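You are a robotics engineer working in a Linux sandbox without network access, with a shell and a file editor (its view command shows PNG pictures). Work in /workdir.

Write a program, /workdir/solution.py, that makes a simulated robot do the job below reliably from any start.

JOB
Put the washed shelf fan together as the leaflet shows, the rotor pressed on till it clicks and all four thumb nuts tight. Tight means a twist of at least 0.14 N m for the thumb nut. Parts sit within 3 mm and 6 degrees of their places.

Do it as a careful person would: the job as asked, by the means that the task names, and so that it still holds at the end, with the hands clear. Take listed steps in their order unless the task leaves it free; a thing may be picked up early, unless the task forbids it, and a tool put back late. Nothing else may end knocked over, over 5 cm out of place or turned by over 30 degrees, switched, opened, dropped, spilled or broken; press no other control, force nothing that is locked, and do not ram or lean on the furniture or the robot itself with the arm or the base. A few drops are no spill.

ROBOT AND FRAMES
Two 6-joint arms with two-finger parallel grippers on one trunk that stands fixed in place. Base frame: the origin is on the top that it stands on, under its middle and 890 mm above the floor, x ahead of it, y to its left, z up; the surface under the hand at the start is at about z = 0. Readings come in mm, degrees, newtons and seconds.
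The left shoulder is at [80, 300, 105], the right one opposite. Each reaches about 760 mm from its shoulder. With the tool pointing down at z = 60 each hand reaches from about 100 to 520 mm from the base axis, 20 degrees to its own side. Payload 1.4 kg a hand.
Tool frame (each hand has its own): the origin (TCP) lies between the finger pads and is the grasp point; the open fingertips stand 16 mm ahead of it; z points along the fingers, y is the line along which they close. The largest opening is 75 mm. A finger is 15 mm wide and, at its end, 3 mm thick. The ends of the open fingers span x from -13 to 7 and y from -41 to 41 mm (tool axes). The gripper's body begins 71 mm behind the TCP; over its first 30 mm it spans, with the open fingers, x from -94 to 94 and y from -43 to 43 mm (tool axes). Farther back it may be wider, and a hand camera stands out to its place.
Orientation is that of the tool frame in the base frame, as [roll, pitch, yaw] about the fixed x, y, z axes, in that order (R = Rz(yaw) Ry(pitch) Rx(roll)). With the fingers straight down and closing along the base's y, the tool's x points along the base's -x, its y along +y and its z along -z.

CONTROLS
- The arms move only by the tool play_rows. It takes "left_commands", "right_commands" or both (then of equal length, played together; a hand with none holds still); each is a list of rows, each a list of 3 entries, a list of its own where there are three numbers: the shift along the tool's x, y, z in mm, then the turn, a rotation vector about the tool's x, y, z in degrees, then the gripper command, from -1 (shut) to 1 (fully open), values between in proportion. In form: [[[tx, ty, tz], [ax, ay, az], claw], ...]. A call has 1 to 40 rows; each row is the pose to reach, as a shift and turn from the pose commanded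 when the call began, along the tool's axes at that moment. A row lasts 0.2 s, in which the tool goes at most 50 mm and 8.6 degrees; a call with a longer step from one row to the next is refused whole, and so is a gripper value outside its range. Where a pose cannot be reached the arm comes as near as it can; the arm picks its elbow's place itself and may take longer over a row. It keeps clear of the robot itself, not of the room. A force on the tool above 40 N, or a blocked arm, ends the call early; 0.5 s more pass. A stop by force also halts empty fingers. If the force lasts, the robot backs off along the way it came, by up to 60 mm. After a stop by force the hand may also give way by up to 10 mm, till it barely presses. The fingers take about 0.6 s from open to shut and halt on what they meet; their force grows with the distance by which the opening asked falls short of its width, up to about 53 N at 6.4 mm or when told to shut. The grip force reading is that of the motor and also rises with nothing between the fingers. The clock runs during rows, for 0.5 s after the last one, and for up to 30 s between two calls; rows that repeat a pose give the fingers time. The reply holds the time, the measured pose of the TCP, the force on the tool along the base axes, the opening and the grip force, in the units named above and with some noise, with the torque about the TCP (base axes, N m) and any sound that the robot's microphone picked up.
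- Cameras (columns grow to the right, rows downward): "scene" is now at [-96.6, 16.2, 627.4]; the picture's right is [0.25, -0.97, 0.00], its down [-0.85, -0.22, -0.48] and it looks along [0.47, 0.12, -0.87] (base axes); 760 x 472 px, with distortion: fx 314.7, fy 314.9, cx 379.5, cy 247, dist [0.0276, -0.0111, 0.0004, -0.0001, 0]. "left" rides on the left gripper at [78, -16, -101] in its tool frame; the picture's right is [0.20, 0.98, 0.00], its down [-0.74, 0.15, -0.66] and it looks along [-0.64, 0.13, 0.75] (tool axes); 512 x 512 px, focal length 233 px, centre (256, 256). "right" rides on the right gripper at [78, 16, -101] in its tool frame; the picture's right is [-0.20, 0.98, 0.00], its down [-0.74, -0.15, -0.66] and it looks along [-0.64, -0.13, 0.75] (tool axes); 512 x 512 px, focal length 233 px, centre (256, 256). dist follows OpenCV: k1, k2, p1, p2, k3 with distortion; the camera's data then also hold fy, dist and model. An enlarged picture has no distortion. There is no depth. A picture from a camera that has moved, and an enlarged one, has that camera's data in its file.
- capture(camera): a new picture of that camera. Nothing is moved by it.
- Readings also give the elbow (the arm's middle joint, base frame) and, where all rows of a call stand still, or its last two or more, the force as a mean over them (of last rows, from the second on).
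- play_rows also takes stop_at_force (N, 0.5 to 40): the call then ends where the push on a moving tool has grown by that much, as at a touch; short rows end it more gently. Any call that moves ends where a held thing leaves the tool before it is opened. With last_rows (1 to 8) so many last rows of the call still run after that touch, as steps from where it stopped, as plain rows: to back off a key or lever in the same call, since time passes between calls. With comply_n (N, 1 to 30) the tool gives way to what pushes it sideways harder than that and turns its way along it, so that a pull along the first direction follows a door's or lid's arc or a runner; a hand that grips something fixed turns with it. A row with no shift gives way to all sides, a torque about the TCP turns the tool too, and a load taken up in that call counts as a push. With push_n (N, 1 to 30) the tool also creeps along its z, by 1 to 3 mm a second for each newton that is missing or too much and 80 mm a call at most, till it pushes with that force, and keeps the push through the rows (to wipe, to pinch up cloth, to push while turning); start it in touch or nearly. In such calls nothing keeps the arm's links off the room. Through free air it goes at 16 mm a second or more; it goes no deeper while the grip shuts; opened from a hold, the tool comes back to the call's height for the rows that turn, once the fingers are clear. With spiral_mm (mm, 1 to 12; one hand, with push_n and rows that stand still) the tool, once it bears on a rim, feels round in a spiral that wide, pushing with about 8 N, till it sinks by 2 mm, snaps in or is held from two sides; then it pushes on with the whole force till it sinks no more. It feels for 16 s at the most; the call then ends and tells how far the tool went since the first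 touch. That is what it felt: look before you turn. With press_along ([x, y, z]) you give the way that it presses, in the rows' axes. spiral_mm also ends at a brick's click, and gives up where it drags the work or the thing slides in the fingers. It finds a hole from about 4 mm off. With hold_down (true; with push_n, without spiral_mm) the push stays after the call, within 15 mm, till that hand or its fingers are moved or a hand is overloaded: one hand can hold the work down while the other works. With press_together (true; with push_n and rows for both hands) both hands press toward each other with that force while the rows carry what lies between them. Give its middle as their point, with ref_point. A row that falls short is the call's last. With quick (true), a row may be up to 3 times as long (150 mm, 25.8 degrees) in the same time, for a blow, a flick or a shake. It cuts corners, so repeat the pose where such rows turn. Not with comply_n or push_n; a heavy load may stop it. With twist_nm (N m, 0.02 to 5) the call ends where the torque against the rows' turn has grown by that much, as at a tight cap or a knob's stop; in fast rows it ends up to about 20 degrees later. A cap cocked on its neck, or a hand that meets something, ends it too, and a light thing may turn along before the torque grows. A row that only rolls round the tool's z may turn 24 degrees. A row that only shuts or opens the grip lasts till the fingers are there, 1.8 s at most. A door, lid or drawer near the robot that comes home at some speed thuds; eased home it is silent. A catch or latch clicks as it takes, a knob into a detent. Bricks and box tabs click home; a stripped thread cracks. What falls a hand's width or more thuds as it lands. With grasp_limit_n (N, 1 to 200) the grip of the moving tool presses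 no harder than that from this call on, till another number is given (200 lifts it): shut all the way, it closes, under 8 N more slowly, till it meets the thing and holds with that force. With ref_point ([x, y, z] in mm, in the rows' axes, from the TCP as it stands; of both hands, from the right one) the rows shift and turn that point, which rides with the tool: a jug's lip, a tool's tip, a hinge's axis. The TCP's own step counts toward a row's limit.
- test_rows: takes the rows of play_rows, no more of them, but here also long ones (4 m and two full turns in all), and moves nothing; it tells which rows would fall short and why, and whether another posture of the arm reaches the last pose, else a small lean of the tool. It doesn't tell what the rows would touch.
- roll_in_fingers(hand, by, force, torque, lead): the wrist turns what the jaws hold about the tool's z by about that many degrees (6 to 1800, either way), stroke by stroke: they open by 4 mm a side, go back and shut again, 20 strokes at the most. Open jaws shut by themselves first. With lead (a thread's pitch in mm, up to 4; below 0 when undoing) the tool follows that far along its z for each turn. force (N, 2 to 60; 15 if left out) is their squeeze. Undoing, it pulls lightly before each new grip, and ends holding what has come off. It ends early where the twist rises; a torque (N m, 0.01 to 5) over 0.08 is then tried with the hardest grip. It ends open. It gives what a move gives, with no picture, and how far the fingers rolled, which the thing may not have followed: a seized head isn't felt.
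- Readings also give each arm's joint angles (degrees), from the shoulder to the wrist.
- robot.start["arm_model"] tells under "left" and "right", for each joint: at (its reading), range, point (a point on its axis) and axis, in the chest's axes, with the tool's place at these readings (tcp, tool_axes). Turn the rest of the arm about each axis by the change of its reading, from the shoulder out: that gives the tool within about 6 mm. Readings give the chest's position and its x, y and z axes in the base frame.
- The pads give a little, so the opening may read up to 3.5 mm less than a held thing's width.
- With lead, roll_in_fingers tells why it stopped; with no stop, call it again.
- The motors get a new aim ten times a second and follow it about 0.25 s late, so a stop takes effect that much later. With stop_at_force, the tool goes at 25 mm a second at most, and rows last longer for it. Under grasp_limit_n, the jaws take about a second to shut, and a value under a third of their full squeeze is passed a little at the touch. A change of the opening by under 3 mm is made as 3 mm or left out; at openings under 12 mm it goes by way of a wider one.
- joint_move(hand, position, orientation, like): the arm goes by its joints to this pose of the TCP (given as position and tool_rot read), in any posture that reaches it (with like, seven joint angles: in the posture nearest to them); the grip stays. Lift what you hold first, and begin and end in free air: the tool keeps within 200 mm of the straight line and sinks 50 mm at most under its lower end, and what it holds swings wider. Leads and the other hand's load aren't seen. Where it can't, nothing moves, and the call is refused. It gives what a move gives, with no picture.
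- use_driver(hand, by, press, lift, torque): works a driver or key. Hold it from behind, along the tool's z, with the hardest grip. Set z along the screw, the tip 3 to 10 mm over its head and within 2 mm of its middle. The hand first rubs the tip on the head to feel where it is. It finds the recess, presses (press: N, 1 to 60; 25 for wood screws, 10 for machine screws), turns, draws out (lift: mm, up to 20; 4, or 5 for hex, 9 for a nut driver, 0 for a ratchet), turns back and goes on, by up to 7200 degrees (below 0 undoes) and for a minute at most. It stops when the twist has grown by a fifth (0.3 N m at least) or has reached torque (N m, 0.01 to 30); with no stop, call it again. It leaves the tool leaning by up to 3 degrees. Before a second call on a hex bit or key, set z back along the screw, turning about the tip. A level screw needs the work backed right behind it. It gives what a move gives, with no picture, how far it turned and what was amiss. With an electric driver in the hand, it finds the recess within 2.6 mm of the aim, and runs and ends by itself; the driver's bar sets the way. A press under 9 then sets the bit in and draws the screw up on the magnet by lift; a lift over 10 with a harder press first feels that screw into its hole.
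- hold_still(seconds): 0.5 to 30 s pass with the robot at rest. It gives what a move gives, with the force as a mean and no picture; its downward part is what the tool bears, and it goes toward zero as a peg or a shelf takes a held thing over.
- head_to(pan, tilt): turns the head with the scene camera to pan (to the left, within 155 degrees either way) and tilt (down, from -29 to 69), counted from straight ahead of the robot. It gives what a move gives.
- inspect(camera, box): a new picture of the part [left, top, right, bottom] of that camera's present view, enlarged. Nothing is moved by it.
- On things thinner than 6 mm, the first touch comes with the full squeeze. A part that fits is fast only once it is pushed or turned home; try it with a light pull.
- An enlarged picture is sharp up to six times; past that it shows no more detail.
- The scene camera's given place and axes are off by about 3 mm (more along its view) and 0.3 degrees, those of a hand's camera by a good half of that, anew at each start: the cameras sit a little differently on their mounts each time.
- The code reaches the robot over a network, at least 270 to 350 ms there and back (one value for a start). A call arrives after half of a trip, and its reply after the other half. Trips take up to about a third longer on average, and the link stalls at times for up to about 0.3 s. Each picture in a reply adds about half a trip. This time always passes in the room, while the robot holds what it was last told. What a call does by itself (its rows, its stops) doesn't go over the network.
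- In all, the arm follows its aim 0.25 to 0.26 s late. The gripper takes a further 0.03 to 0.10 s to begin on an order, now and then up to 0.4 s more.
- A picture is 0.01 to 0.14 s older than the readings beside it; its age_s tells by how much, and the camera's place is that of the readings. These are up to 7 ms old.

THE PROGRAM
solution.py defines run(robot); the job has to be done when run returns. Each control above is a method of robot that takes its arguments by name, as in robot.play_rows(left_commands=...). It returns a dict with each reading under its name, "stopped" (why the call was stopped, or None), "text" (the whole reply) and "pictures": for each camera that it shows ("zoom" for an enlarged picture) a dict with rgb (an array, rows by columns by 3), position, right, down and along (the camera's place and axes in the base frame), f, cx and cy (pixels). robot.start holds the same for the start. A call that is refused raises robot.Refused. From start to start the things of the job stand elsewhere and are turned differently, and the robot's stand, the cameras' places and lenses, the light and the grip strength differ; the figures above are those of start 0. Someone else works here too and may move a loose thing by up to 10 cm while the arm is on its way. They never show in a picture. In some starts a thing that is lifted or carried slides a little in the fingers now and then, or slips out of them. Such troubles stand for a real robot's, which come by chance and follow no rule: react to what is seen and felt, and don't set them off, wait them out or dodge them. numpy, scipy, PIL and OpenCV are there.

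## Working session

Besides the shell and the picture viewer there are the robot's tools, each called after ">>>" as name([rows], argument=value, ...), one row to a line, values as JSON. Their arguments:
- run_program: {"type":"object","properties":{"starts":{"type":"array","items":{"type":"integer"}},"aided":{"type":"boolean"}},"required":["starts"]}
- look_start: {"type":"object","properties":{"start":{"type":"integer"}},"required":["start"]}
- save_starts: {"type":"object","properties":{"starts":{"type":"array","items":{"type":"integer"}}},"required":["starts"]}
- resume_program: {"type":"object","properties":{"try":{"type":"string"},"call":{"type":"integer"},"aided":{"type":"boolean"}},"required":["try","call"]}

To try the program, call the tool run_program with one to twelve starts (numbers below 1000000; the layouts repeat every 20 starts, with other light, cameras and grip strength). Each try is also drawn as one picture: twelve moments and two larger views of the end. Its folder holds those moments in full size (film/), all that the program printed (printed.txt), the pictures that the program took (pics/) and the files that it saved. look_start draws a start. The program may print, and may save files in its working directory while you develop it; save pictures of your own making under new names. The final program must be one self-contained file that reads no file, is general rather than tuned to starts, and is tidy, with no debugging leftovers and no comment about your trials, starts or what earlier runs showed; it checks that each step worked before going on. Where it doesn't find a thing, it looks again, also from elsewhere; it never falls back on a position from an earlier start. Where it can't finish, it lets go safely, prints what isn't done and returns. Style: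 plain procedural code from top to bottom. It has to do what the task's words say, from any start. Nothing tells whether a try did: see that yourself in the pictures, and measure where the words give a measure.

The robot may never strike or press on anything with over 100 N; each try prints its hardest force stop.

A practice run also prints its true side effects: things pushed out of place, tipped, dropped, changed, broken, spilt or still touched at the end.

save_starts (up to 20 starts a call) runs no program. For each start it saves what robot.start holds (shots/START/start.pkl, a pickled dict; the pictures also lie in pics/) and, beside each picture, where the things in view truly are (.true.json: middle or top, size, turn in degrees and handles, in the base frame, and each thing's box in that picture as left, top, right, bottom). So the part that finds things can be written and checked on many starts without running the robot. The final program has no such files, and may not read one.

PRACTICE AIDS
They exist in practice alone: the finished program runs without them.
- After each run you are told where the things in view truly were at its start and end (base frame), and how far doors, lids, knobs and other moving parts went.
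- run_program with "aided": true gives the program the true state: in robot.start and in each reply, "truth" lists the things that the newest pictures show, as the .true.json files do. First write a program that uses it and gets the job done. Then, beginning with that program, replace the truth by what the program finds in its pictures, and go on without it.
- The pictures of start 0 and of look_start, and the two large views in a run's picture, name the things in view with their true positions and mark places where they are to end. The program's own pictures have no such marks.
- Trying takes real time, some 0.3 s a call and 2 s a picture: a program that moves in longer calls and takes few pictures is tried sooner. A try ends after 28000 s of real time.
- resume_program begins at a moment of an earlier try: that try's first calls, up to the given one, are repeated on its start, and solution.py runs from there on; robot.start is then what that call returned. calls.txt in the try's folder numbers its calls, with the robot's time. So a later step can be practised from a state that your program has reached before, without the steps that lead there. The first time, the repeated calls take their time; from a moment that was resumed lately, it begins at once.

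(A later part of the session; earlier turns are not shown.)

```bash
cd /workdir; cat runs/015*/printed.txt | cut -c1-260
```

```text
   truth [([238.0, 23.0, 77.0], -165.0, 0)]
shut 184.2 pinch [-1.66  1.98 70.57] yaw -2.8 F [-1.   0.9 -0.2] T [0.01, -0.08, 0.02] w 19.1 18.2 lag [-0.02 -0.12  0.2  -0.18  0.09 -0.02]
turn 188.4 pinch [ 3.31 -1.87 71.69] yaw -99.8 F [-0.7  0.7  0.5] T [0.01, -0.04, 0.0] w 19.1 18.5 lag [ 0.29 -0.2   0.88 -0.18 -0.35 -0.32]
open 189.9 pinch [ 2.8  -1.98 71.38] yaw -99.9 F [ 1.  -0.8  2.2] T [0.02, -0.02, 0.02] w 40.1 0.1 lag [ 0.25 -0.17  0.8  -0.14 -0.24 -0.26]
   truth [([238.0, 23.0, 76.0], 98.0, 0)]
back 196.9 pinch [ 1.29 -2.84 67.67] yaw 100.0 F [ 2.4 -3.3  1.2] T [0.01, -0.01, 0.0] w 40.1 0.1 lag [-0.18 -0.63  0.47 -0.01  0.01  0.22]
shut 199.5 pinch [-0.37 -0.86 68.  ] yaw 100.2 F [ 1.4 -1.8  0.6] T [0.07, 0.05, -0.03] w 19.6 13.8 lag [-0.25 -0.51  0.4  -0.56  0.    0.08]
turn 206.1 pinch [ 0.13 -3.47 69.23] yaw -100.0 F [ 0.7 -1.7  2.1] T [0.11, 0.08, 0.05] w 19.6 13.3 lag [ 0.03 -0.55  0.97 -0.26  0.32 -0.42]
open 207.5 pinch [ 0.35 -3.37 69.25] yaw -100.0 F [ 1.4 -2.   0.8] T [0.02, 0.03, 0.02] w 39.6 0.0 lag [ 0.02 -0.55  0.95 -0.24  0.22 -0.42]
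   truth [([238.0, 23.0, 76.0], -102.0, 0)]
back 214.5 pinch [ 0.92 -1.93 66.77] yaw 99.8 F [ 0.8 -1.6  1.2] T [0.01, -0.04, 0.0] w 39.6 0.2 lag [-0.28 -0.66  0.48 -0.12 -0.01  0.27]
shut 217.1 pinch [ 0.16 -0.45 66.06] yaw 100.1 F [ 1.  -1.7 -0.4] T [0.04, 0.03, -0.04] w 19.5 14.0 lag [-0.31 -0.54  0.2  -0.24 -0.13 -0.04]
turn 223.7 pinch [ 0.04 -3.53 67.1 ] yaw -99.7 F [ 0.4 -2.9  2.3] T [-0.01, 0.02, 0.06] w 19.2 13.1 lag [ 0.16 -0.74  0.86 -0.07  0.17 -0.5 ]
open 225.1 pinch [-0.26 -2.07 65.81] yaw -99.8 F [ 0.7 -1.7  1. ] T [0.02, 0.03, 0.03] w 40.3 0.0 lag [ 0.1  -0.73  0.52 -0.02 -0.05 -0.53]
   truth [([238.0, 23.0, 75.0], 67.0, 0)]
back 232.1 pinch [ 2.44 -0.46 65.05] yaw 99.8 F [ 1.8 -3.2  0.3] T [0.01, -0.02, 0.02] w 40.3 0.0 lag [-0.15 -0.88  0.6  -0.27  0.04  0.36]
shut 234.7 pinch [ 1.47  0.73 64.72] yaw 100.0 F [ 0.4 -1.5 -0.4] T [0.06, 0.08, -0.08] w 19.5 14.2 lag [-0.2  -0.72  0.33 -0.35  0.03  0.22]
turn 241.2 pinch [-2.06 -4.53 66.4 ] yaw -99.9 F [ 0.8 -3.3  2.3] T [0.09, 0.11, 0.03] w 19.5 13.0 lag [-0.02 -0.46  0.51  0.27  0.59 -0.53]
open 242.7 pinch [-2.15 -4.01 66.35] yaw -100.0 F [ 0.8 -1.4  0.6] T [-0.05, 0.02, 0.04] w 39.5 0.1 lag [-0.05 -0.43  0.45  0.2   0.49 -0.44]
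   truth [([238.0, 23.0, 75.0], -134.0, 0)]
back 249.7 pinch [ 0.08  0.34 65.28] yaw 100.1 F [ 2.2 -3.9  1.2] T [0.02, 0.02, -0.04] w 39.5 0.0 lag [-0.23 -0.45  0.14 -0.11  0.14  0.15]
shut 252.3 pinch [ 0.58  0.43 65.06] yaw 100.1 F [-0.7 -1.8  0.1] T [0.02, -0.06, -0.05] w 19.6 14.4 lag [-0.15 -0.42  0.06  0.05  0.15  0.22]
turn 258.9 pinch [-0.74 -3.9  66.25] yaw -99.6 F [ 1.5 -2.6  3. ] T [0.1, 0.12, 0.03] w 19.2 12.3 lag [ 0.07 -0.47  0.53  0.29  0.28 -0.72]
open 260.3 pinch [-1.28 -3.   65.69] yaw -100.2 F [ 0.9 -2.   0.6] T [-0.02, -0.01, 0.02] w 40.3 0.0 lag [ 0.15 -0.39  0.31  0.19  0.31 -0.12]
   truth [([238.0, 23.0, 74.0], 36.0, 0)]
back 267.4 pinch [-0.63 -0.22 63.98] yaw 100.0 F [-2.6  0.9 -1.5] T [-0.02, -0.03, -0.01] w 40.3 0.0 lag [-0.33 -0.59  0.19 -0.13  0.14  0.12]
shut 270.0 pinch [ 0.36 -0.26 64.13] yaw 100.2 F [ 1.  -1.9  0.2] T [0.05, 0.02, -0.02] w 19.6 10.0 lag [-0.15 -0.5   0.1   0.07  0.24  0.08]
turn 276.6 pinch [-0.84 -3.74 65.6 ] yaw -100.0 F [ 1.6 -3.5  0.3] T [0.07, 0.11, 0.06] w 19.6 9.8 lag [ 0.02 -0.67  0.7   0.    0.44 -0.34]
open 278.0 pinch [-1.07 -2.51 65.05] yaw -100.1 F [ 0.9 -2.4  0.7] T [-0.04, 0.0, 0.06] w 39.6 0.0 lag [ 0.04 -0.42  0.25  0.21  0.34 -0.31]
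   truth [([238.0, 23.0, 74.0], -166.0, 0)]
back 285.0 pinch [-0.13  0.4  62.79] yaw 99.7 F [ 0.8 -1.6 -0.4] T [0.05, 0.06, -0.03] w 39.6 0.1 lag [-0.2  -0.69  0.18 -0.11  0.22  0.42]
shut 287.8 pinch [ 0.21  0.06 62.96] yaw 99.7 F [ 0.8 -2.3  0.2] T [0.04, 0.03, -0.02] w 19.6 13.9 lag [-0.19 -0.59  0.11  0.08  0.22  0.42]
turn 294.4 pinch [-0.86 -3.56 64.56] yaw -99.8 F [ 0.5 -1.9  1.3] T [-0.03, 0.05, 0.05] w 19.5 13.4 lag [ 0.08 -0.49  0.36  0.37  0.51 -0.5 ]
open 295.8 pinch [-0.75 -2.32 64.65] yaw -99.9 F [ 0.8 -2.5  0. ] T [0.0, -0.01, 0.03] w 39.5 0.1 lag [ 0.07 -0.44  0.27  0.21  0.29 -0.48]
   truth [([238.0, 23.0, 73.0], -1.0, 0)]
back 302.8 pinch [ 0.    0.18 63.07] yaw 99.9 F [ 0.9 -1.8  0. ] T [0.03, 0.01, 0.01] w 39.5 0.0 lag [-0.21 -0.62  0.2  -0.12  0.21  0.29]
shut 305.4 pinch [ 0.2   0.28 62.97] yaw 99.9 F [ 1.3 -2.1  0.5] T [0.07, -0.03, -0.02] w 19.2 12.7 lag [-0.17 -0.64  0.19 -0.1   0.21  0.33]
turn 312.4 pinch [-1.06 -3.63 64.5 ] yaw -99.6 F [ 1.3 -2.6  0.8] T [0.09, 0.15, 0.04] w 19.2 13.2 lag [ 0.03 -0.68  0.67  0.07  0.49 -0.74]
open 313.8 pinch [-0.95 -3.43 64.51] yaw -99.7 F [ 2.1 -2.3  1.4] T [-0.01, 0.01, 0.03] w 40.3 0.0 lag [ 0.01 -0.64  0.6   0.1   0.39 -0.65]
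   truth [([238.0, 23.0, 73.0], 159.0, 0)]
back 320.8 pinch [ 0.22 -0.09 63.98] yaw 99.9 F [-0.6 -0.3 -1.5] T [-0.02, -0.02, -0.02] w 40.3 0.1 lag [-0.24 -0.7   0.48 -0.39  0.15  0.26]
shut 323.4 pinch [ 0.1  -0.11 64.07] yaw 100.0 F [ 1.  -2.9  0.9] T [0.07, 0.0, -0.03] w 19.6 13.6 lag [-0.21 -0.66  0.44 -0.38  0.25  0.19]
turn 329.8 pinch [-0.85 -3.59 64.96] yaw -99.4 F [ 1.2 -2.5  2.5] T [0.0, 0.08, 0.0] w 19.6 13.9 lag [ 0.07 -0.41  0.53  0.25  0.5  -0.92]
open 331.2 pinch [-1.18 -2.88 64.91] yaw -99.6 F [ 0.1 -0.2  0.5] T [0.01, 0.03, 0.03] w 39.6 0.0 lag [ 0.11 -0.42  0.52  0.05  0.5  -0.77]
   truth [([238.0, 23.0, 73.0], -39.0, 0)]
back 338.2 pinch [-0.5  -0.71 61.64] yaw 100.1 F [ 1.8 -3.1  0.2] T [0.09, 0.01, 0.0] w 39.6 0.1 lag [-0.28 -0.71  0.21 -0.09  0.26  0.09]
shut 340.8 pinch [-0.19 -0.29 61.96] yaw 100.3 F [ 1.  -1.7  0. ] T [0.07, -0.01, -0.03] w 19.4 13.4 lag [-0.25 -0.63  0.21 -0.16  0.15 -0.07]
turn 347.4 pinch [-0.41 -2.98 63.21] yaw -99.4 F [ 1.6 -2.4  1.6] T [-0.02, 0.08, 0.05] w 19.2 13.4 lag [ 0.17 -0.75  0.64  0.07  0.51 -0.79]
open 348.8 pinch [-0.4  -2.65 62.44] yaw -99.9 F [ 1.1 -2.1  1.7] T [-0.01, 0.02, 0.07] w 40.3 0.1 lag [ 0.16 -0.76  0.45  0.14  0.43 -0.4 ]
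   truth [([238.0, 23.0, 72.0], 127.0, 0)]
back 355.9 pinch [-0.09 -0.01 61.76] yaw 100.1 F [ 1.2 -1.3 -0.1] T [-0.01, -0.04, -0.04] w 40.3 0.1 lag [-0.23 -0.61  0.17 -0.1   0.2   0.15]
shut 358.5 pinch [ 0.3   0.5  61.86] yaw 100.4 F [ 0.6 -2.6  0.8] T [0.07, -0.01, -0.04] w 19.5 13.5 lag [-0.13 -0.52  0.08 -0.09  0.19 -0.05]
turn 365.1 pinch [-0.9  -3.23 63.27] yaw -99.7 F [ 0.9 -2.5  2.2] T [0.1, 0.09, 0.09] w 19.5 12.9 lag [ 0.15 -0.53  0.48  0.18  0.64 -0.54]
open 366.4 pinch [-1.53 -2.19 61.93] yaw -99.8 F [ 1.5 -1.7  0. ] T [0.01, 0.04, 0.04] w 39.5 0.1 lag [ 0.12 -0.48  0.13  0.29  0.63 -0.45]
   truth [([238.0, 23.0, 72.0], -74.0, 0)]
back 373.5 pinch [-0.44 -0.23 62.24] yaw 100.1 F [ 1.7 -2.9  0.1] T [-0.02, 0.02, -0.03] w 39.5 0.1 lag [-0.21 -0.64  0.31 -0.26  0.33  0.16]
shut 376.1 pinch [ 0.09  0.14 62.83] yaw 100.4 F [ 1.9 -1.6  0.8] T [0.06, 0.0, -0.04] w 19.6 13.5 lag [-0.11 -0.39  0.13 -0.13  0.31 -0.04]
turn 385.5 pinch [ 0.58 -2.82 63.53] yaw -99.4 F [ 1.7 -1.8  1. ] T [-0.01, 0.05, 0.03] w 19.2 13.5 lag [ 0.13 -0.49  0.5   0.28  0.29 -0.92]
open 386.9 pinch [-0.03 -2.4  63.16] yaw -99.9 F [ 0.3 -0.6  0.3] T [-0.04, 0.01, 0.05] w 40.3 0.1 lag [ 0.24 -0.59  0.56 -0.02  0.41 -0.4 ]
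   truth [([238.0, 23.0, 71.0], -176.0, 0)]
back 393.9 pinch [ 0.65  0.34 60.26] yaw 100.0 F [ 0.6 -2.5  0. ] T [0.03, -0.02, -0.01] w 40.3 0.0 lag [-0.14 -0.72  0.21 -0.09  0.21  0.3 ]
shut 396.5 pinch [ 0.8   0.75 60.48] yaw 100.3 F [ 2.1 -2.2  0.4] T [0.07, 0.0, -0.04] w 19.4 12.9 lag [-0.21 -0.59  0.12 -0.12  0.09 -0.06]
turn 406.7 pinch [-0.45 -3.4  62.02] yaw -99.5 F [ 2.6 -3.5  0.9] T [0.07, 0.13, 0.0] w 19.4 13.5 lag [ 0.02 -0.72  0.56  0.23  0.04 -0.93]
open 408.1 pinch [-0.49 -3.42 61.91] yaw -99.7 F [ 1.3 -2.9  1.4] T [-0.03, -0.04, 0.02] w 40.4 0.1 lag [ 0.03 -0.7   0.52  0.25  0.06 -0.72]
   truth [([238.0, 23.0, 71.0], -179.0, 0)]
back 415.1 pinch [-0.1  -0.21 61.45] yaw 99.9 F [ 1.2 -0.9  0.9] T [0.02, 0.04, 0.01] w 40.4 0.1 lag [-0.24 -0.64  0.32 -0.23  0.21  0.26]
shut 417.7 pinch [ 0.68  0.7  61.97] yaw 100.3 F [ 0.5 -1.5  1.3] T [0.02, -0.03, 0.0] w 19.2 12.8 lag [-0.04 -0.5   0.28 -0.31  0.2   0.06]
turn 427.5 pinch [ 0.58 -2.91 62.32] yaw -99.5 F [ 1.2 -2.4  1.7] T [0.04, 0.07, 0.08] w 19.5 14.2 lag [ 0.13 -0.51  0.43  0.36  0.11 -0.83]
open 428.9 pinch [ 0.19 -2.48 61.88] yaw -99.5 F [ 1.8 -2.5  0. ] T [0.03, 0.01, 0.02] w 39.5 0.1 lag [ 0.03 -0.58  0.4   0.27 -0.01 -0.9 ]
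   truth [([238.0, 23.0, 71.0], 180.0, 0)]
back 435.9 pinch [-1.27 -0.76 60.53] yaw 99.8 F [ 1.2 -2.1  1.1] T [0.04, -0.01, -0.03] w 39.5 0.1 lag [-0.34 -0.55  0.14 -0.07  0.07  0.21]
shut 438.5 pinch [-0.98 -0.96 60.5 ] yaw 100.3 F [ 0.3 -2.5 -0.4] T [0.08, -0.03, 0.0] w 19.4 14.4 lag [-0.29 -0.52  0.09 -0.01  0.14 -0.25]
turn 447.9 pinch [ 0.68 -2.66 61.36] yaw -99.4 F [ 1.7 -2.5  0.9] T [-0.02, 0.01, 0.05] w 19.5 15.0 lag [ 0.09 -0.68  0.49  0.28  0.18 -0.94]
open 449.3 pinch [-0.03 -1.35 60.31] yaw -99.8 F [ 0.4 -3.3  0.7] T [-0.02, 0.01, 0.08] w 39.5 0.0 lag [ 0.13 -0.43 -0.04  0.45  0.21 -0.5 ]
   truth [([238.0, 23.0, 71.0], 178.0, 0)]
back 456.3 pinch [ 0.27 -0.31 60.12] yaw 100.1 F [ 1.6 -1.4  1.1] T [0.0, -0.01, -0.03] w 39.5 0.0 lag [-0.19 -0.66  0.27 -0.15  0.05  0.18]
shut 458.9 pinch [ 0.04  0.21 60.15] yaw 100.1 F [ 0.4 -1.8 -1.4] T [0.04, 0.0, -0.06] w 19.2 14.6 lag [-0.16 -0.64  0.26 -0.25  0.06  0.22]
turn 468.8 pinch [ 0.68 -2.67 60.55] yaw -99.3 F [ 2.1 -1.9  1.3] T [-0.02, 0.03, 0.1] w 19.5 16.1 lag [ 0.09 -0.61  0.31  0.5   0.18 -1.05]
open 470.2 pinch [ 0.23 -1.07 59.83] yaw -99.6 F [ 1.  -2.1  1. ] T [-0.02, 0.01, 0.0] w 39.5 0.1 lag [ 0.14 -0.43 -0.09  0.5   0.09 -0.68]
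   truth [([238.0, 23.0, 71.0], 177.0, 0)]
back 477.2 pinch [-0.94 -0.9  61.19] yaw 99.9 F [ 0.8 -1.1  0.3] T [0.03, 0.04, -0.05] w 39.5 0.0 lag [-0.23 -0.57  0.27 -0.18  0.01  0.25]
shut 479.8 pinch [-0.44 -0.69 61.08] yaw 100.4 F [ 0.  -1.7  0.3] T [0.07, 0.06, -0.02] w 19.2 12.5 lag [-0.15 -0.5   0.17 -0.12 -0.02 -0.17]
turn 490.0 pinch [ 0.92 -2.27 60.78] yaw -99.5 F [-0.5 -0.1 -0.8] T [-0.01, 0.03, 0.06] w 19.6 14.3 lag [ 0.06 -0.51  0.21  0.5  -0.01 -0.86]
open 491.4 pinch [ 0.82 -2.47 60.78] yaw -99.5 F [ 0.4 -0.7  0.1] T [-0.02, -0.03, 0.03] w 39.6 0.1 lag [ 0.03 -0.54  0.25  0.5  -0.01 -0.9 ]
   truth [([238.0, 23.0, 71.0], 176.0, 0)]
back 498.4 pinch [-0.01 -1.44 60.88] yaw 100.2 F [ 1.4 -2.5  1. ] T [0.04, 0.02, -0.01] w 39.6 0.0 lag [-0.26 -0.72  0.44 -0.25 -0.12  0.05]
shut 501.1 pinch [-0.44 -0.41 60.12] yaw 100.4 F [ 1.1 -1.5  0.8] T [0.05, 0.07, 0.02] w 19.2 14.1 lag [-0.21 -0.57  0.09 -0.14 -0.13 -0.09]
turn 511.6 pinch [ 0.75 -2.55 60.86] yaw -99.1 F [ 1.3 -2.6  1.7] T [0.07, 0.09, 0.12] w 19.6 16.2 lag [ 0.16 -0.71  0.52  0.29  0.26 -1.18]
open 513.0 pinch [ 0.97 -2.5  60.86] yaw -99.4 F [ 1.  -1.8 -0.1] T [-0.04, 0.03, 0.06] w 39.6 0.0 lag [ 0.17 -0.68  0.47  0.3   0.19 -0.86]
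   truth [([238.0, 23.0, 71.0], 174.0, 0)]
back 520.1 pinch [ 0.01  0.96 58.3 ] yaw 100.2 F [ 1.4 -1.1  0.3] T [0.01, 0.02, 0.0] w 39.6 0.0 lag [-0.23 -0.54 -0.09  0.1  -0.12  0.1 ]
shut 522.8 pinch [ 0.27  0.67 58.18] yaw 100.2 F [-0.3  0.5 -0.5] T [-0.05, -0.06, -0.03] w 19.2 12.0 lag [-0.23 -0.53 -0.13  0.23 -0.12  0.09]
turn 533.8 pinch [ 0.29 -2.95 60.  ] yaw -99.2 F [ 1.2 -2.8  1.4] T [0.03, 0.08, 0.09] w 19.6 13.7 lag [ 0.23 -0.76  0.44  0.39  0.14 -0.93]
open 535.1 pinch [-0.66 -1.18 60.02] yaw -99.6 F [ 1.6 -0.6 -0.1] T [-0.06, 0.0, 0.04] w 39.6 0.0 lag [ 0.2  -0.76  0.46 -0.14  0.13 -0.63]
   truth [([238.0, 23.0, 71.0], 173.0, 0)]
back 542.2 pinch [ 0.62 -0.6  59.88] yaw 99.8 F [ 2.1 -2.1  0.5] T [0.01, -0.01, -0.04] w 39.6 0.0 lag [-0.31 -0.86  0.52 -0.32  0.03  0.2 ]
shut 544.8 pinch [ 0.1   0.22 60.02] yaw 99.8 F [ 0.7 -3.3  1. ] T [0.09, 0.04, -0.03] w 19.2 14.4 lag [-0.29 -0.74  0.42 -0.43  0.03  0.23]
turn 555.8 pinch [-0.27 -3.06 60.74] yaw -99.1 F [ 1.7 -2.   0.2] T [0.06, 0.06, 0.13] w 19.6 15.6 lag [ 0.06 -0.81  0.66  0.15  0.01 -1.29]
open 557.2 pinch [-0.85 -1.84 60.4 ] yaw -99.2 F [ 1.4 -1.7 -0.2] T [0.03, -0.01, 0.06] w 39.6 0.0 lag [ 0.09 -0.61  0.34  0.17  0.01 -1.15]
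   truth [([238.0, 23.0, 71.0], 172.0, 0)]
back 564.2 pinch [ 1.42 -0.   60.47] yaw 99.7 F [ 1.6 -2.1  1.9] T [0.01, 0.02, -0.03] w 39.6 0.1 lag [-0.13 -0.93  0.67 -0.47  0.16  0.44]
shut 566.8 pinch [ 1.    1.09 60.91] yaw 100.1 F [ 2.8 -2.9  0.2] T [0.11, 0.09, -0.05] w 19.2 13.9 lag [-0.2  -0.51  0.27 -0.38  0.04  0.07]
turn 576.2 pinch [-0.22 -3.14 61.4 ] yaw -99.1 F [ 0.7 -1.9  1.5] T [0.06, 0.07, 0.07] w 19.6 15.7 lag [ 0.02 -0.42  0.31  0.51 -0.07 -1.24]
open 577.6 pinch [-0.43 -2.78 60.92] yaw -99.4 F [ 2.  -2.4  0.6] T [-0.05, 0.0, 0.08] w 39.6 0.1 lag [ 0.04 -0.42  0.2   0.51 -0.05 -1.02]
   truth [([238.0, 23.0, 71.0], 171.0, 0)]
back 584.7 pinch [-0.95  0.98 59.59] yaw 100.1 F [ 0.9 -2.3  0.8] T [0.03, 0.04, 0.02] w 39.6 0.1 lag [-0.27 -0.33 -0.18  0.1   0.14  0.11]
shut 587.5 pinch [ 0.17  0.76 59.25] yaw 100.3 F [ 0.3 -0.3 -1. ] T [-0.02, -0.04, -0.09] w 19.4 14.0 lag [-0.15 -0.31 -0.29  0.39  0.13  0.02]
turn 597.5 pinch [ 0.08 -3.01 60.34] yaw -99.2 F [ 1.  -3.6  0.7] T [0.02, 0.07, 0.12] w 19.5 15.5 lag [ 0.17 -1.03  0.85 -0.04  0.11 -1.07]
open 598.9 pinch [ 0.11 -3.21 60.33] yaw -99.4 F [ 1.2 -2.9 -0.2] T [-0.01, -0.04, 0.06] w 39.5 0.1 lag [ 0.21 -1.05  0.87 -0.06  0.13 -0.84]
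   truth [([238.0, 23.0, 71.0], 170.0, 0)]
back 605.9 pinch [-0.45 -0.56 58.84] yaw 100.1 F [ 1.3 -2.8  0. ] T [0.04, -0.04, 0.01] w 39.5 0.0 lag [-0.27 -0.77  0.22 -0.11  0.26  0.11]
```

```bash
cd /workdir; ls; ls dev runs; wc -l dev/*.py
```

```text
__pycache__
ckpt
dev
mont.py
pics
runs
shots
solution.py
start0
dev:
__pycache__
calib.py
dbg.py
devlog.py
kin.py
lib.py
mk.sh
p1_geom.py
p2_shapes.py
p3_fit.py
p4_arm.py
p5_look.py
p6_plan.py
p7_hand.py
t1.py
t2.py
t3.py
t4.py
t5.py
t6.py
t7.py
t8.py
t9.py
vis0.py

runs:
002_start0
003_start0
004_start0
005_start2
006_start0
007_start0
008_start0
009_start0
010_start0
010_start3
011_start0
012_start0
013_start0
014_start0
015_start0
    57 dev/calib.py
    19 dev/dbg.py
    42 dev/devlog.py
    46 dev/kin.py
   939 dev/lib.py
    69 dev/p1_geom.py
   187 dev/p2_shapes.py
   178 dev/p3_fit.py
   202 dev/p4_arm.py
    65 dev/p5_look.py
   142 dev/p6_plan.py
    96 dev/p7_hand.py
    12 dev/t1.py
    16 dev/t2.py
    12 dev/t3.py
    19 dev/t4.py
    11 dev/t5.py
    16 dev/t6.py
    40 dev/t7.py
     4 dev/t8.py
    22 dev/t9.py
     9 dev/vis0.py
  2203 total
```

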